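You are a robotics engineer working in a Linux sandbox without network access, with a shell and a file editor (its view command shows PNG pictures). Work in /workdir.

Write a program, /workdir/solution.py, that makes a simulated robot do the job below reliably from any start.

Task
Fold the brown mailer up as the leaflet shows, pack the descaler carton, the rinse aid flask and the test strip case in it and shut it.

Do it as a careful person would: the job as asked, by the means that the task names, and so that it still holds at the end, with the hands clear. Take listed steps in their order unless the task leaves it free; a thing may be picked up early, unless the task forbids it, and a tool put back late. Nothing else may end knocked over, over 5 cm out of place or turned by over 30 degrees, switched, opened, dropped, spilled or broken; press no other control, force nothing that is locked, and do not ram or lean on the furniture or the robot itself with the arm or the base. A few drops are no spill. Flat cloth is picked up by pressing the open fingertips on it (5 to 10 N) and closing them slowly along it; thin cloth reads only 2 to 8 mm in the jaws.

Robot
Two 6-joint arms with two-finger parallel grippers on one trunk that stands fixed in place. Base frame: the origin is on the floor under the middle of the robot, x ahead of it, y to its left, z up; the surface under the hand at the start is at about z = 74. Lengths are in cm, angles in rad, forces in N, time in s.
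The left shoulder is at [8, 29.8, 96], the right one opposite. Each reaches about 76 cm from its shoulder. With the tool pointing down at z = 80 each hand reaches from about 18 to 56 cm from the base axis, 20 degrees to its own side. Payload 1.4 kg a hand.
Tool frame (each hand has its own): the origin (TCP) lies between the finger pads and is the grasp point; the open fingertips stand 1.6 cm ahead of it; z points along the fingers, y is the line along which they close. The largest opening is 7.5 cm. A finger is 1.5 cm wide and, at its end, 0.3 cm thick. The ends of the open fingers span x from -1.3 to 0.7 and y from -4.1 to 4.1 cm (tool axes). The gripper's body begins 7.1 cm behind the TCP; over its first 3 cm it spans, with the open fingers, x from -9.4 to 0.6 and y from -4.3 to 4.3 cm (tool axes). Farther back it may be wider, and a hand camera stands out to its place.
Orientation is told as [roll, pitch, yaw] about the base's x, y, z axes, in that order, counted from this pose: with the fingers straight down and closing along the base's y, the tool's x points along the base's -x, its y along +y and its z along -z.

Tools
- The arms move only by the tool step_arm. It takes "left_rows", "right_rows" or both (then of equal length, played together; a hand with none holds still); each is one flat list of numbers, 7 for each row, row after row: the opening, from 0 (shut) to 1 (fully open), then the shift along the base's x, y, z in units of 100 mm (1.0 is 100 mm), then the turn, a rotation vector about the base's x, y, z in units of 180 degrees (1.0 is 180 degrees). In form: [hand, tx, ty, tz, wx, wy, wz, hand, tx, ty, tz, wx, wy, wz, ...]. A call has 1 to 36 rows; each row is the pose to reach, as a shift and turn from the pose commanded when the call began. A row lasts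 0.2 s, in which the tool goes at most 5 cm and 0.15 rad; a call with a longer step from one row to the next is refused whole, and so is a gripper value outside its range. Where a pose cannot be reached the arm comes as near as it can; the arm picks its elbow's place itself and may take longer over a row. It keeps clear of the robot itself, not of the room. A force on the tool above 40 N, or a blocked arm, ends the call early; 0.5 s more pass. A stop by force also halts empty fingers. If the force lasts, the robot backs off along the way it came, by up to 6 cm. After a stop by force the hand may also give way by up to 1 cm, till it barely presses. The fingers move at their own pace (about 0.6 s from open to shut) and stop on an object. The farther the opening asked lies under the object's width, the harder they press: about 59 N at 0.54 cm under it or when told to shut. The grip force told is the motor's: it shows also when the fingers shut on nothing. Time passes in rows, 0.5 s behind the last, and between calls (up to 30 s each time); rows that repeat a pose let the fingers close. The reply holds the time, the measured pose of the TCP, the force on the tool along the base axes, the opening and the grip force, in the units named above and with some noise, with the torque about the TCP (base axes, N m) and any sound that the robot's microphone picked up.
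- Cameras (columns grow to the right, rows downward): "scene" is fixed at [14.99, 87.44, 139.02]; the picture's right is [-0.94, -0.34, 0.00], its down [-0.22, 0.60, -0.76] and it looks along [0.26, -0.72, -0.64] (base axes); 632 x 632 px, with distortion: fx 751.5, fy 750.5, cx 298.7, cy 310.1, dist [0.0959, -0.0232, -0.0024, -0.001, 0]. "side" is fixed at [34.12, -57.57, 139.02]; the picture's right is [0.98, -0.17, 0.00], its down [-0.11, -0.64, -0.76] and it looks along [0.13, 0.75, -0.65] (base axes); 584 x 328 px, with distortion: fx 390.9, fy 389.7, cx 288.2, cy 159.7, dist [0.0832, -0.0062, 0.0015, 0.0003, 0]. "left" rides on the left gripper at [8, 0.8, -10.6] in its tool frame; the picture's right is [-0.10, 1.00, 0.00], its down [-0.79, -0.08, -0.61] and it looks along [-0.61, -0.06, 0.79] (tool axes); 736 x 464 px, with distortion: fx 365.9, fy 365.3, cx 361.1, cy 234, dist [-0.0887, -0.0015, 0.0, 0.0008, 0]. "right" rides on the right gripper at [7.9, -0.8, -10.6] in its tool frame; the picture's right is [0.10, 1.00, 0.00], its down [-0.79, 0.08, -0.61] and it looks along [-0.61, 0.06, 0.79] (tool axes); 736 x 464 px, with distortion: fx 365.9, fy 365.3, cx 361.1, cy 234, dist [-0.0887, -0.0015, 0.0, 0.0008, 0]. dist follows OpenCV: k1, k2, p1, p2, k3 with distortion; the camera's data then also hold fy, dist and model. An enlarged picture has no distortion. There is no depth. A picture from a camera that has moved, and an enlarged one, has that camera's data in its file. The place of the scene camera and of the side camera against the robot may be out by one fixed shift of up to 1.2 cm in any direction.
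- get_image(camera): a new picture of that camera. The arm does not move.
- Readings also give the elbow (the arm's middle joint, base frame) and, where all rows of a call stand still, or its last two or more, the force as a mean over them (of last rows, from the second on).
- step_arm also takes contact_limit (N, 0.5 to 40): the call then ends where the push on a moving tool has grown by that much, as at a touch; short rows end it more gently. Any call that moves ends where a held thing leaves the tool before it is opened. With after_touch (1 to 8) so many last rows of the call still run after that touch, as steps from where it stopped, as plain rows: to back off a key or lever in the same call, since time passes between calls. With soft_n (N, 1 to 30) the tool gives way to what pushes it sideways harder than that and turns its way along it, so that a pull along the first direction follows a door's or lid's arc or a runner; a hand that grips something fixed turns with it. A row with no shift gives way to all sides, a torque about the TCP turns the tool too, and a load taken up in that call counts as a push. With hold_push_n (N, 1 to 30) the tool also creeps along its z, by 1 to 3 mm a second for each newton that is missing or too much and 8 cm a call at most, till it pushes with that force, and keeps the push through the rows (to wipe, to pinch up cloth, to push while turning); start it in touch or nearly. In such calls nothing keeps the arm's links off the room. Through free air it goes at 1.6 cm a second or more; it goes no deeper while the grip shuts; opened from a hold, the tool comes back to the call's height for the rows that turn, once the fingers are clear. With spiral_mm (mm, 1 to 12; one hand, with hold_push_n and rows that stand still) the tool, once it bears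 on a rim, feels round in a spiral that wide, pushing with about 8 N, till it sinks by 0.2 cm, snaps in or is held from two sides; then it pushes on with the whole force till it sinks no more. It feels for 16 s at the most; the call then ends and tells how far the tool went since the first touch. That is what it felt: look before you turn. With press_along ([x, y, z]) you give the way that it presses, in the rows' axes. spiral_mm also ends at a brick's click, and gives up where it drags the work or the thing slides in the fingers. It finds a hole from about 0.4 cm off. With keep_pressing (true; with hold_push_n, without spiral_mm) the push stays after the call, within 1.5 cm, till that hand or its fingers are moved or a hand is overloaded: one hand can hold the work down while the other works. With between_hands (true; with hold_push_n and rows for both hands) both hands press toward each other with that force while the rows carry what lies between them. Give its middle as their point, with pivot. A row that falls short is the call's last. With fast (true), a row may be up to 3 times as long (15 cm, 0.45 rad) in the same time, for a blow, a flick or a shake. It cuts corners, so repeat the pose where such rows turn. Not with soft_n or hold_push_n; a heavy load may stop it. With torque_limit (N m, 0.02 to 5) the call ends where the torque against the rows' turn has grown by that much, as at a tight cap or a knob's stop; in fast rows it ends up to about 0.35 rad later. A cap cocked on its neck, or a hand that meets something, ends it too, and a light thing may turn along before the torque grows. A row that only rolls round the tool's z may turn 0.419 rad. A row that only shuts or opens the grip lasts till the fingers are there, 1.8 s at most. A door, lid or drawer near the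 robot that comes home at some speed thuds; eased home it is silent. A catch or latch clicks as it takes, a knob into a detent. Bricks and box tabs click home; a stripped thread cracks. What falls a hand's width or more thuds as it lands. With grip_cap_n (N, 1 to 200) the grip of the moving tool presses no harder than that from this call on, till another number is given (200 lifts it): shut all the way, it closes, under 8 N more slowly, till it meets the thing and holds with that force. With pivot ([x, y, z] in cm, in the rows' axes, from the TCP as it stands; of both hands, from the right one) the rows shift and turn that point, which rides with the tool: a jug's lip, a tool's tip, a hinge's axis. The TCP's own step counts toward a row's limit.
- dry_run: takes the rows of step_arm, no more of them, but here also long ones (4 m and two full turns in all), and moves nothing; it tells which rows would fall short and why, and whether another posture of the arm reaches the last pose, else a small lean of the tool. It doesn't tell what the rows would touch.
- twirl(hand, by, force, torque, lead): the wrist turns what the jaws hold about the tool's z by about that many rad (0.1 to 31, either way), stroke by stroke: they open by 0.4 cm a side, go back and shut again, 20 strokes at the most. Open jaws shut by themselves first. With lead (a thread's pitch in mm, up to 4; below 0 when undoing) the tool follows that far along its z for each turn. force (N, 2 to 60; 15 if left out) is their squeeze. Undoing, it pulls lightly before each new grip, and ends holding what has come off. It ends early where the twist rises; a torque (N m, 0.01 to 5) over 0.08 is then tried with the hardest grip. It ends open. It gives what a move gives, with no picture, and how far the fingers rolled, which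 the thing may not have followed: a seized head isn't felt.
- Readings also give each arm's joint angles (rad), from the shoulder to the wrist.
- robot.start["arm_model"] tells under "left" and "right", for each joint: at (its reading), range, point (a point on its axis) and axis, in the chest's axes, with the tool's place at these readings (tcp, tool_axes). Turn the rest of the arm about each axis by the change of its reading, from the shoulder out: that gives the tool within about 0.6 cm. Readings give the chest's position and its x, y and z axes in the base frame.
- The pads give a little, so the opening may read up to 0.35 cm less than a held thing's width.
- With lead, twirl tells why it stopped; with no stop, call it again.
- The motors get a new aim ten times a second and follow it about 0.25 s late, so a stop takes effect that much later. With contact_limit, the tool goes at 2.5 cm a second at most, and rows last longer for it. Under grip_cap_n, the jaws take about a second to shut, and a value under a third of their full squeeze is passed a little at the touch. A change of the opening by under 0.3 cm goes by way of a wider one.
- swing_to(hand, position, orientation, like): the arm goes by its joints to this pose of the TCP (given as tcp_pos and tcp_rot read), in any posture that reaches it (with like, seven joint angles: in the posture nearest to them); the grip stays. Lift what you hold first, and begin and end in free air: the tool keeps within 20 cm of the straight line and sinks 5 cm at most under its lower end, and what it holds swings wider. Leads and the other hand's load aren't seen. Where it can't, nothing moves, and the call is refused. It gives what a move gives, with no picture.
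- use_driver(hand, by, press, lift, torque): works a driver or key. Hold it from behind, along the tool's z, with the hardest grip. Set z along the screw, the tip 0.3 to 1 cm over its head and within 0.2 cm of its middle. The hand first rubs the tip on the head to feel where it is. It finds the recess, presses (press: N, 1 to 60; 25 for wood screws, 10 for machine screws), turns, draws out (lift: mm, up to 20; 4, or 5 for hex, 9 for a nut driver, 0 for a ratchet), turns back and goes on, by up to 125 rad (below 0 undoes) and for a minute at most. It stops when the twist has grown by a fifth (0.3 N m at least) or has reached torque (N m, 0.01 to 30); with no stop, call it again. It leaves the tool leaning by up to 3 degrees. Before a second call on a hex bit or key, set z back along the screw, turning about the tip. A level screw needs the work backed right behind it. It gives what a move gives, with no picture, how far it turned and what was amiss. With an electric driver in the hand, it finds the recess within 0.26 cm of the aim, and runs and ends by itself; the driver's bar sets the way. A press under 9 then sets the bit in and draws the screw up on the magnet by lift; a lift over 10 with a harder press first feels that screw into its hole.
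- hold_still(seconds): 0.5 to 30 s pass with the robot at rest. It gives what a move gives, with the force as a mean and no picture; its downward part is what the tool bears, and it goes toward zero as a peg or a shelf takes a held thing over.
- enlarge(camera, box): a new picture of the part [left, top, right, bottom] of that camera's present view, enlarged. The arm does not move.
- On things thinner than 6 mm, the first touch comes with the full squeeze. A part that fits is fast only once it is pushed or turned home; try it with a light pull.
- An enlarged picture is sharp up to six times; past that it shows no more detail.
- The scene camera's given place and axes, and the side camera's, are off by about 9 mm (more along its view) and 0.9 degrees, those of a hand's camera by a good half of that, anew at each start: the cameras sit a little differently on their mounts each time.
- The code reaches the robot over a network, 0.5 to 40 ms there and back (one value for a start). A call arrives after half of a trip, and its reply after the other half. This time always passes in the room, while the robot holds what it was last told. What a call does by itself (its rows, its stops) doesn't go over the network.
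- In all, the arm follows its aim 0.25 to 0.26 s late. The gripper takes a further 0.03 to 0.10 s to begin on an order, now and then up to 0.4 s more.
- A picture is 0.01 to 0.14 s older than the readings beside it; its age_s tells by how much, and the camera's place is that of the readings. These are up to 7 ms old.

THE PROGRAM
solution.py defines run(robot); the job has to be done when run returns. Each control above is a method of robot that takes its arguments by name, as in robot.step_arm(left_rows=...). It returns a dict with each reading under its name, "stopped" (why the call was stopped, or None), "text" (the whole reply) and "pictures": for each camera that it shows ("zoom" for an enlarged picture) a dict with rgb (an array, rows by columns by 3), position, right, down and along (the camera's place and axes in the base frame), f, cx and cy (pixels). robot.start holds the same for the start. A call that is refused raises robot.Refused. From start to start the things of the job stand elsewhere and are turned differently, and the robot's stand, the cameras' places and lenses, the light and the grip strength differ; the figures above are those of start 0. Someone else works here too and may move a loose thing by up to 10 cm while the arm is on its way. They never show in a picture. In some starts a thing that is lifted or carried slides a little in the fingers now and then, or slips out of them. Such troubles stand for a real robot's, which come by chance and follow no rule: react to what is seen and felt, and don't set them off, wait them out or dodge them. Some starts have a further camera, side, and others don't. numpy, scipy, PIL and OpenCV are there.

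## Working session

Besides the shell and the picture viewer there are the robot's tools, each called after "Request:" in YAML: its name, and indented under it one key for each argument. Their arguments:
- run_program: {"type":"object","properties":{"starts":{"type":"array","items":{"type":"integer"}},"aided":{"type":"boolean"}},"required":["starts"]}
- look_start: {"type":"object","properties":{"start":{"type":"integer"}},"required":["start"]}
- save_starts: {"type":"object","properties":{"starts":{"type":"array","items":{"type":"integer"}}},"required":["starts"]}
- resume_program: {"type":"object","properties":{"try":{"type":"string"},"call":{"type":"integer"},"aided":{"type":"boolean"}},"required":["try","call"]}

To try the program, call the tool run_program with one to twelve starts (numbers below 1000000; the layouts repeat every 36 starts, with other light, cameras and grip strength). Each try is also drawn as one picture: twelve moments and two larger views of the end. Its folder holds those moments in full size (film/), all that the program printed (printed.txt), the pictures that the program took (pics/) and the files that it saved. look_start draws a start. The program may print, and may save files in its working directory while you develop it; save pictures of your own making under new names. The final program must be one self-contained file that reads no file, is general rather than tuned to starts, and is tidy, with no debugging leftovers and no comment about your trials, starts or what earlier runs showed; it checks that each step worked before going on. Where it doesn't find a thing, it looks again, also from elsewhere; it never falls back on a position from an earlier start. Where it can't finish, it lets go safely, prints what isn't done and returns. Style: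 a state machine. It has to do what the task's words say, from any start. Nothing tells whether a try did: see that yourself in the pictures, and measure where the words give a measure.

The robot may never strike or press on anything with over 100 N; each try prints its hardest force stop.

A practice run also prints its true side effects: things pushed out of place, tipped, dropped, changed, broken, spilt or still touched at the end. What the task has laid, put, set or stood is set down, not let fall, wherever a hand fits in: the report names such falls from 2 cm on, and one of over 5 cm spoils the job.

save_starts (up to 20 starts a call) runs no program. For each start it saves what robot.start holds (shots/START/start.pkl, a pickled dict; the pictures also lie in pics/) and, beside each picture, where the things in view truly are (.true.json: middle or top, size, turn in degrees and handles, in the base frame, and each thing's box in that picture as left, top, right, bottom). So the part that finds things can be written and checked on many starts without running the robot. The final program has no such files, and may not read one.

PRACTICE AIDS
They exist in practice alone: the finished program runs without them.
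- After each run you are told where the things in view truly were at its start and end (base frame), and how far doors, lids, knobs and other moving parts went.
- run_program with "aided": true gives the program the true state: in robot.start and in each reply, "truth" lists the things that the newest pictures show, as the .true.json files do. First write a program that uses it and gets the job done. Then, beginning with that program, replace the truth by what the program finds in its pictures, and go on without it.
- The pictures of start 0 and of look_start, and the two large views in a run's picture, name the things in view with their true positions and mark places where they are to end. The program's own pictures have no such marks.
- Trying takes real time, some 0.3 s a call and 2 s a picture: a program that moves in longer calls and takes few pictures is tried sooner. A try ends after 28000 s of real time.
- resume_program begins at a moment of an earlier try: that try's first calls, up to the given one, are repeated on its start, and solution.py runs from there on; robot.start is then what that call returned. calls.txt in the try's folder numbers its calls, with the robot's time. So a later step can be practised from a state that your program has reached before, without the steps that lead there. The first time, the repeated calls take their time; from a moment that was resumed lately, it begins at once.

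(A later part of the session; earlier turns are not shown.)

```bash
cd /workdir; cat src/c_eye.py
```

```text
# -------------------------------------------------------------------- vision

# Colours as log(R/B) and log(R/G), relative to neutral grey.
CARD_COLOUR = vec(0.43, 0.17)
FINGER_PARTS = (
    np.array([(0.7, 0, 1.6), (-0.5, 0, 1.6), (0.7, 0.3, 1.6), (-1.7, 0, 0.2), (0.7, 0.7, -1.2), (-2.7, 0, -1.2)]),
    np.array([(0.7, 0, -1.2), (0.7, 0.7, -1.2), (-2.7, 0, -1.2), (-4.5, 0, -3.6), (0.7, 2.2, -4.5),
              (0.7, 2.6, -5.9), (0.7, 0, -6.8), (-6.5, 0, -5.25)]))
CARRIAGE = np.array([(x, y, z) for x in (0.8, -4) for y in (-6.3, 6.3) for z in (-5.8, -8)])


def nominal_mount(hand):
    """The place and the axes (right, down, along) of a hand's camera in the tool frame."""
    aside = turn(Z, -5.6 * SIGN[hand])
    return aside @ vec(8, 0, -10.61), aside @ np.array([(0, 1, 0), (-0.7907, 0, -0.6122), (-0.6122, 0, 0.7907)]).T


def lookup(image, pixels):
    """The image's values at pixels given as rows by columns by 2; zero outside it."""
    pixels = np.nan_to_num(pixels, nan=-99).astype(np.float32)
    return cv2.remap(image, pixels[..., 0], pixels[..., 1], cv2.INTER_LINEAR)


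def neutral_colour(chroma):
    """The colour cast: the chroma that is common by itself and with the card's colour added."""
    counts = np.histogram2d(*chroma[::4, ::4].reshape(-1, 2).T, bins=(120, 70), range=((-0.4, 0.8), (-0.3, 0.4)))[0]
    counts = np.sqrt(cv2.GaussianBlur(counts, (0, 0), 1.5))
    paired = counts[:77, :53] + counts[43:, 17:]
    return (np.array(np.unravel_index(paired.argmax(), paired.shape)) + 0.5) / 100 - (0.4, 0.3)


class View:
    """A picture without distortion or colour cast, and the pose of its camera."""

    def __init__(self, picture):
        rows, columns = picture['rgb'].shape[:2]
        self.place = np.asarray(picture['position'], float)
        self.axes = np.array([picture['right'], picture['down'], picture['along']], float).T
        self.f, self.centre = picture['f'], vec(picture['cx'] + 24, picture['cy'] + 24)
        lens = np.array([(self.f, 0, picture['cx']), (0, picture.get('fy', self.f), picture['cy']), (0, 0, 1)])
        plain = np.array([(self.f, 0, self.centre[0]), (0, self.f, self.centre[1]), (0, 0, 1)])
        maps = cv2.initUndistortRectifyMap(lens, np.asarray(picture.get('dist', np.zeros(5)), float), None, plain,
                                           (columns + 48, rows + 48), cv2.CV_32FC1)
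        self.inside = (maps[0] > 1) & (maps[0] < columns - 2) & (maps[1] > 1) & (maps[1] < rows - 2)
        rgb = cv2.remap(picture['rgb'].astype(np.float32), *maps, cv2.INTER_LINEAR, borderMode=cv2.BORDER_REPLICATE)
        logs = np.log(cv2.GaussianBlur(rgb, (0, 0), 0.7) + 12)
        self.light = logs.mean(2)
        chroma = logs[..., :1] - logs[..., :0:-1]
        self.chroma = chroma - neutral_colour(chroma).astype(np.float32)
        warmth = self.chroma @ (CARD_COLOUR / (CARD_COLOUR @ CARD_COLOUR)).astype(np.float32)
        tint = np.abs(self.chroma[..., 1] - 0.39 * self.chroma[..., 0])
        self.card = np.clip(warmth / 0.9, 0, 1) * np.clip(3 - tint / 0.05, 0, 1) * np.clip(6 - 3 * warmth, 0, 1)
        self.clear = self.inside.astype(np.float32)

    def pixels(self, points):
        local = (points - self.place) @ self.axes
        depth = np.where(local[..., 2:] > 1, local[..., 2:], np.nan)
        return self.centre + self.f * local[..., :2] / depth

    def pixel_rates(self, points, normals):
        """How far a pixel moves along its normal for each cm that its point moves along x, y and z."""
        local = (points - self.place) @ self.axes
        rates = np.c_[normals, -(normals * local[:, :2]).sum(1) / local[:, 2]] * self.f / local[:, 2:]
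        return rates @ self.axes.T

    def on_level(self, pixels, height):
        rays = np.c_[(pixels - self.centre) / self.f, np.ones(len(pixels))] @ self.axes.T
        return self.place + rays * (height - self.place[2]) / rays[:, 2:]

    def paint(self, canvas, corners, value=1, shrink=1):
        """Fills the picture of a convex body's corners, cut off close before the camera."""
        local = (corners - self.place) @ self.axes
        near = local[:, 2] < 2
        if near.all():
            return
        if near.any():
            cuts = [a + (b - a) * (2 - a[2]) / (b[2] - a[2]) for a in local[near] for b in local[~near]]
            local = np.vstack([local[~near], cuts])
        pixels = (self.centre + self.f * local[:, :2] / local[:, 2:] + 0.5) / shrink - 0.5
        cv2.fillConvexPoly(canvas, cv2.convexHull((pixels * 8).astype(np.int32)), value, shift=3)

    def mask_robot(self, own, poses, joints, slack):
        """Marks where the hands and arms may hide the table; `own` is the hand that bears the camera."""
        hidden = np.zeros(self.card.shape, np.uint8)
        for hand, pose in poses.items():
            parts = [(part + (0, pose.width / 2, 0)) * (1, k, 1) for part in FINGER_PARTS for k in (1, -1)]
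            for part in parts + [CARRIAGE]:
                self.paint(hidden, pose.place + part @ pose.axes.T)
            if hand != own:
                for ball in balls(hand, pose, joints[hand])[FINGERS:]:
                    self.paint(hidden, ball[:3] + (ball[3] + 0.8) * BALL_CORNERS)
        hidden = cv2.dilate(hidden, cv2.getStructuringElement(cv2.MORPH_ELLIPSE, (2 * slack + 1,) * 2))
        self.clear = (self.inside & (hidden == 0)).astype(np.float32)

    def evidence(self):
        """From +1 where the picture shows card to -1 where it surely shows none."""
        signed = 2 * self.card - 1
        return np.where(self.clear > 0, signed, np.maximum(signed, 0) * self.inside)


BALL_CORNERS = np.array([corner / norm(corner) for corner in np.array(list(product((-1, 0, 1), repeat=3))) if corner.any()])
CELL = 0.7
GRID = np.stack([*np.meshgrid(np.arange(0, 95, CELL), np.arange(-70, 70, CELL)), np.full((200, 136), TABLE)], -1)


def find_blank(views):
    """The flat blank's frame, and the share of its outline that the views bear out."""
    evidence = sum(lookup(view.evidence(), view.pixels(GRID)) for view in views)
    evidence = np.clip(evidence, -1, 1)
    best = (-np.inf, None)
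    for yaw in range(-180, 180, 4):
        shape = np.zeros((101, 101), np.uint8)
        for outline in OUTLINES:
            corners = outline @ turn(Z, yaw)[:2, :2].T / CELL + 50
            cv2.fillConvexPoly(shape, (corners * 8).astype(np.int32), 1, shift=3)
        rim = cv2.dilate(shape, np.ones((9, 9))) - shape
        score = cv2.filter2D(evidence, -1, (shape - 0.7 * rim).astype(np.float32), borderType=cv2.BORDER_CONSTANT)
        score /= shape.sum() + 0.7 * rim.sum()
        cell = np.unravel_index(score.argmax(), score.shape)
        if score[cell] > best[0]:
            best = (score[cell], Frame(*GRID[cell][:2], yaw))
    return best[1], best[0]


def edge_samples(spacing=0.5):
    """Points on the panels' cut edges, creases and slots: panel, place, outward direction, and 1 for a crease."""
    rows = []

    def add(i, outline, kind_of):
        for a, b in zip(outline, np.roll(outline, -1, axis=0)):
            count = max(1, int(norm(b - a) / spacing))
            outward = (b - a)[::-1] * (1, -1) / norm(b - a)
            for part in (np.arange(count) + 0.5) / count:
                point = a + (b - a) * part
                if kind_of(point, outward) is not None:
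                    rows.append((i, *point, *outward, kind_of(point, outward)))

    for i, name in enumerate(NAMES):
        def kind_of(point, outward):
            beyond = BORDERS[..., :2] @ (point + 0.05 * outward) + BORDERS[..., 2]
            touching = np.flatnonzero(beyond.max(1) < 0)
            notch = name == 'front' and abs(point[0]) < 1.2 and outward[1] < 0
            tab = name.endswith('inner') and abs(point[0]) > 24 and 1.5 < abs(point[1]) < 4.1
            if notch or tab or any(PARENT[j] == i for j in touching):
                return None
            return int(PARENT[i] in touching)
        add(i, OUTLINES[i], kind_of)
    for sx, sy in product((1, -1), repeat=2):
        add(0, np.array(flipped([(9.1, 1.7), (9.1, 3.95), (9.55, 3.95), (9.55, 1.7)], sx, sy)), lambda *_: 0)
    rows = np.array(rows)
    return rows[:, 0].astype(int), rows[:, 1:3], rows[:, 3:5], rows[:, 5] > 0


EDGE_PANEL, EDGE_PLACE, EDGE_OUTWARD, EDGE_IS_CREASE = edge_samples()


def silhouette(view, mailer, shrink):
    canvas = np.zeros((view.card.shape[0] // shrink, view.card.shape[1] // shrink), np.uint8)
    for i in range(len(NAMES)):
        view.paint(canvas, mailer.corners(i), shrink=shrink)
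    return canvas


class Edges:
    """The mailer's edges that a view should show: their points, pixels and outward normals."""

    def __init__(self, view, mailer):
        chosen = np.flatnonzero(~EDGE_IS_CREASE | (np.abs(mailer.angles[EDGE_PANEL]) > 28))
        panel, axes = EDGE_PANEL[chosen], mailer.axes[EDGE_PANEL[chosen]]
        points = mailer.origins[panel] + np.einsum('nij,nj->ni', axes[..., :2], EDGE_PLACE[chosen])
        outward = np.einsum('nij,nj->ni', axes[..., :2], EDGE_OUTWARD[chosen])
        sight = points - view.place
        sight /= np.linalg.norm(sight, axis=1)[:, None]
        across = np.cross(np.cross(outward, axes[..., 2]), sight)
        breadth = np.linalg.norm(across, axis=1)
        across *= (np.sign((across * outward).sum(1) + 1e-9) / (breadth + 1e-9))[:, None]
        crease = EDGE_IS_CREASE[chosen]
        points = points + across * (CARD / 2 * np.abs((across * axes[..., 2]).sum(1)))[:, None]
        pixels = view.pixels(points)
        seen = (breadth > 0.3) & (lookup(view.clear, pixels[None])[0] > 0.99)
        seen[seen] = ~mailer.hides(view.place, points[seen] - 0.35 * sight[seen])
        self.panel, self.points, self.pixels, self.crease = panel[seen], points[seen], pixels[seen], crease[seen]
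        normals = across[seen] @ view.axes[:, :2]
        self.normals = normals / np.linalg.norm(normals, axis=1)[:, None]
        self.length = np.minimum(0.5 * breadth[seen] * view.f / np.linalg.norm(self.points - view.place, axis=1), 10)
        self.free = np.zeros(len(self.panel), bool)
        if seen.any():
            beside = lookup(silhouette(view, mailer, 1), (self.pixels + 4 * self.normals)[None])[0]
            self.free = (beside == 0) | (self.panel == 0) & (np.abs(EDGE_PLACE[chosen][seen, 0]) < 9.6)

    def strength(self, view, reach):
        """How much the picture looks like each edge at the offsets -reach .. reach along its normal."""
        line = self.pixels[:, None] + self.normals[:, None] * np.arange(-reach - 2, reach + 3)[None, :, None]
        card, light, clear = (lookup(image, line) for image in (view.card, view.light, view.clear))
        fall = (card[:, :-4] + card[:, 1:-3] - card[:, 3:-1] - card[:, 4:]) / 2
        step = np.abs(light[:, 1:-3] - light[:, 3:-1]) / 0.3 * np.minimum(card[:, :-4], card[:, 4:])
        within = np.maximum(np.minimum(step, 0.5 + 0.1 * step), fall)
        return np.where(self.free[:, None], fall, within) * (np.minimum(clear[:, :-4], clear[:, 4:]) > 0.99)


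def peaks(strength, reach):
    """The offset and the height of the best peak in each row, nearer ones preferred."""
    offsets = np.arange(-reach, reach + 1)
    best = np.clip((strength * np.exp(-0.7 * (offsets / reach) ** 2)).argmax(1), 1, 2 * reach - 1)
    before, top, after = (strength[np.arange(len(best)), best + shift] for shift in (-1, 0, 1))
    return offsets[best] + np.clip((before - after) / np.minimum(before - 2 * top + after, -1e-6) / 2, -1, 1), top


def robust_step(rates, offsets, weights, width, prior, current):
    """The change of the unknowns that best explains the offsets, and its information matrix."""
    step = np.zeros(rates.shape[1])
    for scale in np.linspace(1.0, 0.45, 5) * width:
        trust = weights / (1 + ((offsets - rates @ step) / scale) ** 2) ** 2
        information = rates.T @ (rates * trust[:, None])
        step = np.linalg.solve(information + np.diag(prior), rates.T @ (trust * offsets) - prior * current)
    return step, information


def climb(score, start, steps, rounds):
    """Walks uphill along each unknown in turn, with ever smaller steps."""
    best, top = np.array(start, float), score(start)
    for size in 0.5 ** np.arange(rounds):
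        for _ in range(6):
            before = top
            for i, sign in product(np.flatnonzero(steps), (1, -1)):
                trial = best.copy()
                trial[i] += sign * size * steps[i]
                value = score(trial)
                if value > top:
                    best, top = trial, value
            if top == before:
                break
    return best, top


class Fit:
    """The mailer's pose and creases as some views show them.

    The unknowns are changes to a guess: the mailer's x, y and yaw, the angle of each
    crease, and for each camera a shift and a turn about its fingertips.  The spreads
    tell how far each of them may be out.
    """

    CREASES, CAMERAS = 3, 3 + len(NAMES)

    def __init__(self, views, guess, pose_spread, crease_spread, camera_spread):
        self.views, self.guess = views, guess
        self.spread = np.maximum(np.r_[pose_spread, crease_spread, np.tile(camera_spread, len(views))], 1e-3)
        self.cameras = [(view.place, view.axes, view.place + 14 * view.axes[:, 2]) for view in views]
        self.evidence = [cv2.resize(view.evidence(), (view.card.shape[1] // 4, view.card.shape[0] // 4),
                                    interpolation=cv2.INTER_AREA) for view in views]
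        self.change = np.zeros(len(self.spread))
        self.information = np.zeros((len(self.spread),) * 2)
        self.support, self.share = 0, 0.0

    def mailer(self, change=None):
        """The mailer with these changes; the views' cameras are moved to go with it."""
        change = self.change if change is None else change
        for view, (place, axes, pivot), own in zip(self.views, self.cameras, change[self.CAMERAS:].reshape(-1, 6)):
            swing = turn(own[3:])
            view.place, view.axes = pivot + swing @ (place - pivot) + own[:3], swing @ axes
        frame = Frame(*(self.guess.frame.origin[:2] + change[:2]), self.guess.frame.yaw + change[2])
        return Mailer(frame, self.guess.angles + change[self.CREASES:self.CAMERAS])

    def area_score(self, change):
        mailer = self.mailer(change)
        covered = sum((evidence * silhouette(view, mailer, 4)).sum() for view, evidence in zip(self.views, self.evidence))
        return float(covered) - 2 * np.log1p((change / self.spread) ** 2).sum()

    def full_score(self, change):
        score, mailer = self.area_score(change), self.mailer(change)
        for view in self.views:
            edges = Edges(view, mailer)
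            if len(edges.panel):
                score += (np.minimum(edges.strength(view, 3).max(1), 0.5) - 0.22) @ edges.length
        return score

    def align(self, unknowns, steps, rounds=4):
        sizes = np.zeros(len(self.change))
        sizes[unknowns] = steps
        self.change, score = climb(self.area_score, self.change, sizes, rounds)
        return score

    def scan(self, name, angles):
        """Tries these angles of one crease and keeps the best."""
        trials = np.tile(self.change, (len(angles), 1))
        trials[:, self.CREASES + INDEX[name]] = angles - self.guess[name]
        self.change = max(trials, key=self.full_score)

    def rates(self, number, mailer, edges):
        """How far each edge moves in one view, in pixels, with each unknown."""
        per_cm = self.views[number].pixel_rates(edges.points, edges.normals)
        moment = np.cross(edges.points, per_cm)

        def about(point):
            return (moment - np.cross(point, per_cm)) * DEG

        rates = np.zeros((len(per_cm), len(self.change)))
        rates[:, :3] = np.c_[per_cm[:, :2], about(mailer.frame.origin) @ Z]
        for i in range(1, len(NAMES)):
            _, pivot, axis, _ = PANELS[NAMES[i]]
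            turning = about(mailer.origins[i] + mailer.axes[i] @ pivot) @ (mailer.axes[i] @ axis)
            rates[:, self.CREASES + i] = turning * LINEAGE[edges.panel, i]
        first = self.CAMERAS + 6 * number
        rates[:, first:first + 6] = -np.c_[per_cm, about(self.cameras[number][2])]
        return rates

    def refine(self, reaches=(12, 9, 6, 4, 3, 3)):
        """Moves the model's edges onto the nearest edges in the pictures."""
        for reach in reaches:
            mailer, found = self.mailer(), []
            for number, view in enumerate(self.views):
                edges = Edges(view, mailer)
                if len(edges.panel):
                    found.append((self.rates(number, mailer, edges), *peaks(edges.strength(view, reach), reach), edges.free))
            if not found:
                self.support, self.share = 0, 0.0
                return
            rates, offsets, heights, free = (np.concatenate(part) for part in zip(*found))
            weights = np.clip(heights / 0.15 - 1, 0, 1) * np.where(free, 0.12, 0.04)
            step, self.information = robust_step(rates, offsets, weights, reach * 0.7, self.spread ** -2, self.change)
            self.change = self.change + step
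            met = (weights > 0) & (np.abs(offsets - rates @ step) < 2)
            self.support, self.share = int(met.sum()), met[free].sum() / max(free.sum(), 1)

    def doubt(self):
        """How far each unknown may still be out."""
        return np.sqrt(np.diag(np.linalg.inv(self.information + np.diag(self.spread ** -2))))


# In the order of packing: the size of each item's coloured body, its colour, and its white
# label as half its length and where it begins and ends across the top.
ITEMS = {
    'test strip case': (vec(7.6, 4.4, 1.6), vec(-0.63, -0.64), (3.8, -2.2, -0.6)),
    'descaler carton': (vec(8.5, 5.0, 1.8), vec(1.1, 0.49), (4.25, -2.5, -0.65)),
    'rinse aid flask': (vec(7.2, 4.5, 1.9), vec(-0.82, -0.33), (2.85, 0.1, 2.0)),
}
BLOCK = np.array(list(product((-0.5, 0.5), (-0.5, 0.5), (0, 1))))


def item_corners(name, frame, floor=0.0):
    return frame.points(BLOCK * ITEMS[name][0] + floor * Z)


def item_colour(view, name):
    """From 0 to 1, how well each pixel has the item's colour."""
    colour = ITEMS[name][1].astype(np.float32)
    depth = view.chroma @ colour / (colour @ colour)
    astray = np.abs(view.chroma @ (colour[::-1] * (1, -1)).astype(np.float32)) / (colour @ colour)
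    least = 0.6 if colour[0] > 0 else 0.35
    return np.clip((depth - least) / 0.15, 0, 1) * np.clip(2 - astray / (0.03 + 0.07 * np.abs(depth)), 0, 1) * view.inside


def patches_of(view, colour, floor):
    """Rough places of the patches of a colour that have about the size of an item."""
    patches = cv2.morphologyEx((colour > 0.5).astype(np.uint8), cv2.MORPH_CLOSE, np.ones((5, 5)))
    _, _, sizes, middles = cv2.connectedComponentsWithStats(patches)
    places = view.on_level(middles[1:], TABLE + floor + 1.4)
    areas = sizes[1:, 4] * (np.linalg.norm(places - view.place, axis=1) / view.f) ** 2
    return [place for area, place in zip(areas, places) if 4 < area < 70 and 12 < place[0] < 85
            and abs(place[1]) < 60 and (place - view.place) @ view.axes[:, 2] > 0]


def fit_item(view, name, colour, near, floor):
    """The item's frame near a rough place, how well it fits the picture, and the share of it in plain view."""
    size, _, (half, start, end) = ITEMS[name]
    label = np.array([(x, y, floor + size[2]) for x in (-half, half) for y in (start, end)])
    scale = view.f / norm(near - view.place)
    left, top = np.maximum(view.pixels(near) - 9 * scale, 0).astype(int)
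    window = np.s_[top:top + int(18 * scale), left:left + int(18 * scale)]
    lettering = cv2.getStructuringElement(cv2.MORPH_ELLIPSE, (2 * int(0.35 * scale) + 1,) * 2)
    colour = cv2.morphologyEx(colour[window].astype(np.float32), cv2.MORPH_CLOSE, lettering)
    evidence = colour - (1 - colour) * view.clear[window]

    def coloured(values):
        frame, canvas = Frame(*values), np.zeros(view.card.shape, np.uint8)
        view.paint(canvas, item_corners(name, frame, floor))
        view.paint(canvas, frame.points(label), 0)
        return canvas[window]

    def score(values):
        canvas = coloured(values)
        return cv2.mean(evidence, canvas)[0] * cv2.countNonZero(canvas)

    starts = [(*Frame(*near[:2], yaw).points(0.3 * (start + end) * Y)[:2], yaw) for yaw in range(0, 360, 15)]
    starts.sort(key=score)
    values, _ = max((climb(score, first, (0.8, 0.8, 10), 4) for first in starts[-3:]), key=lambda result: result[1])
    frame, canvas = Frame(*values), coloured(values)
    agreement = (colour * canvas).sum() / max(np.maximum(colour, canvas * view.clear[window]).sum(), 1)
    spots = frame.points(np.array(list(product(np.linspace(-0.6, 0.6, 5), (-0.6, 0, 0.6), (1,)))) * size + floor * Z)
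    return frame, agreement, lookup(view.clear, view.pixels(spots)[None]).mean()


def bare_table(view, points):
    """For each point, 1 where the view shows the grey table, -1 where it shows something else, else 0."""
    pixels = view.pixels(points)[None]
    grey = np.abs(lookup(view.chroma, pixels)[0, :, 0]) < 0.08
    return np.where(lookup(view.clear, pixels)[0] > 0.99, 2 * grey - 1, 0)


def on_table(view, place):
    ring = Frame(*place[:2], 0).points([(7 * cos(angle), 7 * sin(angle), 0) for angle in range(0, 360, 10)])
    around = bare_table(view, ring)
    return (around > 0).sum() > 0.6 * (around < 0).sum()


def find_item(view, name, floor=0.0):
    """The frame of the patch that looks most like the item, and from 0 to 1 how well it was seen."""
    colour = item_colour(view, name)
    fits = [fit_item(view, name, colour, place, floor) for place in patches_of(view, colour, floor)
            if floor or on_table(view, place)]
    return max(((frame, agreement * shown) for frame, agreement, shown in fits if agreement > 0.5),
               key=lambda each: each[1], default=(None, 0.0))
```

```bash
cd /workdir; cat src/d_cal.py src/e_arm.py
```

```text
# --------------------------------------------------------------- calibration

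# The outline of a finger as its hand's camera sees it, from the pad's edge over the tip to its back.
FINGER_OUTLINE = np.array([(-3.26, 0.03, -2.05), (-1.67, 0, 0.2), (-0.4, -0.01, 1.55), (0.59, 0, 1.6),
                           (0.66, 0.24, 1.59), (0.73, 0.69, -1.2), (0.74, 1.55, -3.29)])
OFFSET_SPREAD = vec(0.6, 0.6, 0.6, 2.0, 2.0, 2.0)
MOUNT_SPREAD = vec(0.4, 0.4, 0.4, 0.6, 0.6, 0.6)
CAMERA_SPREAD = vec(0.08, 0.08, 0.08, 0.25, 0.25, 0.25)


def mounted(hand, change):
    place, axes = nominal_mount(hand)
    return place + change[:3], turn(change[3:]) @ axes


def finger_samples():
    """Points on the outlines of both open fingers and the direction of the outline there."""
    points, tangents = [], []
    for k in (1, -1):
        outline = (FINGER_OUTLINE + (0, FULL_WIDTH / 2, 0)) * (1, k, 1)
        for a, b in zip(outline, outline[1:]):
            for part in (np.arange(8) + 0.5) / 8:
                points.append(a + (b - a) * part)
                tangents.append(k * (b - a))
    return np.array(points), np.array(tangents)


def fit_fingers(hand, views):
    """How the camera sits, judged by where the dark open fingers stand in its pictures; and how surely."""
    view = views[0]
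    kept = view.place, view.axes
    light = np.mean([each.light for each in views], axis=0)
    points, tangents = finger_samples()

    def outline(change, reach):
        view.place, view.axes = mounted(hand, change)
        normals = np.cross(tangents, points - view.place) @ view.axes[:, :2]
        normals /= np.linalg.norm(normals, axis=1)[:, None]
        pixels = view.pixels(points)
        line = lookup(light, pixels[:, None] + normals[:, None] * np.arange(-reach - 1, reach + 2)[None, :, None])
        return pixels, normals, line[:, 2:] - line[:, :-2]

    def rates(change, normals):
        per_cm = view.pixel_rates(points, normals)
        return -np.c_[per_cm, np.cross(points - view.place, per_cm) * DEG]

    _, normals, rise = outline(np.zeros(6), 60)
    rise = cv2.blur(cv2.dilate(np.clip(rise, -0.1, 0.2), np.ones((1, 3))), (5, 1))
    sideways = np.arange(-1.5, 1.51, 0.1)
    shifts = np.array(list(product(sideways, sideways, np.arange(-1.2, 1.21, 0.2)))) @ view.axes.T
    moves = np.clip(np.rint(shifts @ rates(np.zeros(6), normals)[:, :3].T).astype(int) + 60, 0, 120)
    change = np.r_[shifts[rise[np.arange(len(points)), moves].sum(1).argmax()], 0, 0, 0]
    for reach in (8, 5, 4, 3, 3):
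        _, normals, rise = outline(change, reach)
        offsets, heights = peaks(rise, reach)
        step, information = robust_step(rates(change, normals), offsets, 0.5 * (heights > 0.05), reach * 0.7,
                                        MOUNT_SPREAD ** -2, change)
        change = change + step
    view.place, view.axes = kept
    return change, information


def root(information, floor):
    """Weights for residuals with this information, plus noise of the given size in each."""
    covariance = np.linalg.inv(information + 1e-3 * np.eye(len(floor))) + np.diag(floor ** 2)
    return np.linalg.cholesky(np.linalg.inv(covariance)).T


class Calibration:
    """Each joint's zero error and each hand camera's true seat."""

    def __init__(self):
        self.offsets = {hand: np.zeros(6) for hand in HANDS}
        self.mounts = {hand: np.zeros(6) for hand in HANDS}
        self.sightings = []
        self.fingers = {}

    def camera(self, hand, read_joints):
        pose = pose_at(hand, read_joints + self.offsets[hand])
        place, axes = mounted(hand, self.mounts[hand])
        return pose.place + pose.axes @ place, pose.axes @ axes

    def add(self, hand, read_joints, fit):
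        """Keeps where the camera stood against the blank, as the fit found it."""
        frame, view = fit.mailer().frame, fit.views[0]
        weights = root(fit.information[Fit.CAMERAS:, Fit.CAMERAS:], CAMERA_SPREAD)
        pivot = view.place + 14 * view.axes[:, 2]
        self.sightings.append((hand, read_joints, frame.local(pivot), frame.axes.T @ view.axes, weights))

    def solve(self, frame):
        """Finds the errors that agree best with all sightings; returns the blank's frame."""
        spread = np.r_[5, 5, 10, np.tile(np.r_[OFFSET_SPREAD, MOUNT_SPREAD], 2)]

        def apply(unknowns):
            for hand, part in zip(HANDS, unknowns[3:].reshape(2, 12)):
                self.offsets[hand], self.mounts[hand] = part[:6] * DEG, part[6:]
            return Frame(*(frame.origin[:2] + unknowns[:2]), frame.yaw + unknowns[2])

        def misfit(unknowns):
            blank, parts = apply(unknowns), [unknowns / spread]
            for hand, joints, pivot, axes, weights in self.sightings:
                place, seen = self.camera(hand, joints)
                error = weights @ np.r_[place + 14 * seen[:, 2] - blank.points(pivot), turn_of(seen @ (blank.axes @ axes).T)]
                parts.append(error / (1 + error @ error / 30) ** 0.4)
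            for hand, (mount, information) in self.fingers.items():
                parts.append(root(information, vec(0.03, 0.03, 0.03, 0.1, 0.1, 0.1)) @ (self.mounts[hand] - mount))
            return np.concatenate(parts)

        return apply(least_squares(misfit, np.zeros(len(spread)), max_nfev=15).x)


# ---------------------------------------------------------------------- arms

FRICTION = vec(0.25, 1.3, 0.9, 0.9, 0.6, 0.6) * DEG
NEAR_ENOUGH = vec(0.06, 0.08, 0.08, 0.15, 0.15, 0.4) * DEG
LARGEST_BIAS = vec(2, 2, 2, 5, 5, 3) * DEG
FULL_GRIP = 200


def rows_between(start, end, step, swing):
    """The number of rows in which no row moves more than `step`, turns more than `swing` or adds over 4 N."""
    needs = (norm(end.place - start.place) / step, norm(turn_of(end.axes @ start.axes.T)) / swing,
             norm(end.force - start.force) / 4)
    return max(1, int(np.ceil(max(needs) - 1e-6)))


def subdivided(starts, paths, step, swing):
    """The hands' paths, cut into rows that are played together."""
    rows, last = {hand: [] for hand in paths}, dict(starts)
    for poses in zip(*paths.values()):
        count = max(rows_between(last[hand], pose, step, swing) for hand, pose in zip(paths, poses))
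        for hand, pose in zip(paths, poses):
            rows[hand] += [last[hand].toward(pose, (i + 1) / count) for i in range(count)]
            last[hand] = pose
    return rows


class Arm:
    """Turns the poses that a hand is to take into orders that allow for its soft, rubbing joints."""

    def __init__(self, hand):
        self.hand = hand
        self.goal = self.told = None
        self.cap = self.told_cap = FULL_GRIP
        self.lag = np.array([-FRICTION, FRICTION])
        self.heading, self.bias = np.zeros(6), np.zeros(6)

    def order(self, offsets):
        q = joints_for(self.hand, self.goal)
        q = q + joint_torques(self.hand, q, self.goal) / STIFFNESS + self.bias - offsets
        q += self.lag.mean(0) + (self.lag[1] - self.lag[0]) / 2 * self.heading
        return pose_at(self.hand, np.clip(q, LOWER + 0.003, UPPER - 0.003), self.goal.width)

    def advance(self, pose, offsets):
        moved = joints_for(self.hand, pose) - joints_for(self.hand, self.goal)
        self.heading = np.clip(self.heading + np.clip(moved / (0.15 * DEG), -1, 1), -1, 1)
        self.goal = pose
        return self.order(offsets)

    def learn(self, before, after):
        """Notes how far each joint trails its order; `before` and `after` are readings around a free move."""
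        trail = joints_for(self.hand, self.told) - after
        for j in np.flatnonzero((np.abs(self.heading) > 0.99) & (np.abs(trail) < 2.5 * DEG)):
            side, sign = int(self.heading[j] > 0), self.heading[j]
            if (after[j] - before[j]) * sign > 0.1 * DEG or (trail[j] - self.lag[side, j]) * sign > 0:
                self.lag[side, j] += 0.6 * (trail[j] - self.lag[side, j])


class Arms:
    """Both arms and the cameras, in true coordinates."""

    def __init__(self, robot):
        self.robot = robot
        self.reading = robot.start
        self.calibration = Calibration()
        self.arm = {hand: Arm(hand) for hand in HANDS}
        self.clicks, self.slipped = 0, False

    def read_joints(self, hand):
        return np.delete(self.reading[hand + '_joint angles'], 2)

    def joints(self, hand):
        return self.read_joints(hand) + self.calibration.offsets[hand]

    def width(self, hand):
        return self.reading[hand + '_gripper_width']

    def pose(self, hand):
        return pose_at(hand, self.joints(hand), self.width(hand))

    def goal(self, hand):
        return self.arm[hand].goal

    def error(self, hand):
        return self.goal(hand).place - self.pose(hand).place

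    def call(self, control, **arguments):
        try:
            self.reading = getattr(self.robot, control)(**arguments)
        except self.robot.Refused as refusal:
            raise Setback(f'a call was refused: {refusal}') from refusal
        self.clicks += self.reading['text'].count('click')

    def wait(self, seconds):
        self.call('hold_still', seconds=seconds)

    def told_as_read(self, hand, width):
        axes = Rotation.from_euler('xyz', self.reading[hand + '_tcp_rot']).as_matrix() @ DOWN
        self.arm[hand].told = Pose(self.reading[hand + '_tcp_pos'], axes, width)

    def relax(self, hand):
        """Makes the pose that the hand is in its goal, without load."""
        arm = self.arm[hand]
        q = np.clip(self.joints(hand), LOWER + 0.01, UPPER - 0.01)
        arm.goal = pose_at(hand, q, arm.told.width)
        arm.heading, arm.bias = np.zeros(6), np.zeros(6)

    def restart(self, hand):
        """Orders the arm to the pose that it reads, so that its order is known again."""
        told = self.arm[hand].told
        self.told_as_read(hand, min(self.width(hand), FULL_WIDTH) if told is None else told.width)
        self.call('swing_to', hand=hand, position=list(self.reading[hand + '_tcp_pos']),
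                  orientation=list(self.reading[hand + '_tcp_rot']), like=list(self.reading[hand + '_joint angles']))
        self.relax(hand)

    def play(self, paths, step=2.5, swing=6.0, hold=0, free=False):
        """Moves the hands along their paths; `hold` repeats the last row and `free` says that nothing is touched."""
        rows = subdivided({hand: self.goal(hand) for hand in paths}, paths, step, swing)
        if any(joint_room(joints_for(hand, pose)) < -0.03 for hand in rows for pose in rows[hand]):
            raise Setback('a pose is out of reach')
        before = {hand: self.read_joints(hand) for hand in rows}
        for hand, poses in rows.items():
            rows[hand] = [self.arm[hand].advance(pose, self.calibration.offsets[hand]) for pose in poses]
            rows[hand] += rows[hand][-1:] * hold
        self.send(rows)
        for hand in rows if free else ():
            self.arm[hand].learn(before[hand], self.read_joints(hand))

    def send(self, rows):
        """Sends orders, and takes them up again where a call ends only because something left the fingers."""
        while any(rows.values()):
            rows = subdivided({hand: self.arm[hand].told for hand in rows}, rows, 4.8, 8.3)
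            arguments = {'grip_cap_n': arm.cap for arm in map(self.arm.get, rows) if arm.cap != arm.told_cap}
            for hand, poses in rows.items():
                told = self.arm[hand].told
                arguments[hand + '_rows'] = [float(value) for pose in poses[:36] for value in (
                    min(1.0, max(0.0, pose.width / FULL_WIDTH)), *((pose.place - told.place) / 10),
                    *(turn_of(pose.axes @ told.axes.T) / 180))]
            self.call('step_arm', **arguments)
            for hand, poses in rows.items():
                self.arm[hand].told, self.arm[hand].told_cap = poses[:36][-1], self.arm[hand].cap
            done = self.after_stop(rows) if self.reading['stopped'] else 36
            if 'out of reach' in self.reading['text']:
                for hand in rows:
                    self.restart(hand)
                raise Setback('an arm fell short')
            rows = {hand: poses[done:] for hand, poses in rows.items()}

    def after_stop(self, rows):
        """A stop voids both arms' orders.  Returns the number of rows that need not be sent again."""
        stop = re.search(r'stopped in row (\d+).*left the tool', self.reading['text'])
        orders = {hand: arm.told for hand, arm in self.arm.items()}
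        for hand in HANDS:
            self.told_as_read(hand, orders[hand].width)
        if not stop:
            for hand in HANDS:
                self.arm[hand].told.width = min(self.width(hand), FULL_WIDTH)
                self.relax(hand)
            raise Setback('an arm was stopped')
        self.slipped = True
        done = int(stop.group(1)) - 1
        for hand in HANDS:
            if hand in rows:
                self.arm[hand].told.width = rows[hand][done].width
            else:
                self.send({hand: [orders[hand]]})
        return done

    def settle(self, hand, tolerance=0.15):
        """Brings a free hand to its goal against the joints' friction."""
        arm = self.arm[hand]
        for _ in range(4):
            if norm(self.error(hand)) < tolerance:
                break
            before = self.read_joints(hand)
            off = joints_for(hand, arm.goal) - self.joints(hand)
            arm.heading = np.where(np.abs(off) > NEAR_ENOUGH, np.sign(off), arm.heading / 2)
            self.send({hand: [arm.order(self.calibration.offsets[hand])] * 2})
            arm.learn(before, self.read_joints(hand))

    def trim(self, hand, gain):
        """Allows in later orders for a part of what a loaded hand is off its goal."""
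        arm = self.arm[hand]
        off = joints_for(hand, arm.goal) - self.joints(hand)
        arm.bias = np.clip(arm.bias + gain * off, -LARGEST_BIAS, LARGEST_BIAS)

    def view(self, camera):
        """A camera's picture with its true pose and the robot masked."""
        view = View(self.robot.get_image(camera=camera)['pictures'][camera])
        if camera in HANDS:
            view.hand, view.joints = camera, self.read_joints(camera)
            view.place, view.axes = self.calibration.camera(camera, view.joints)
        view.mask_robot(camera, {hand: self.pose(hand) for hand in HANDS}, {hand: self.joints(hand) for hand in HANDS}, 4)
        return view
```

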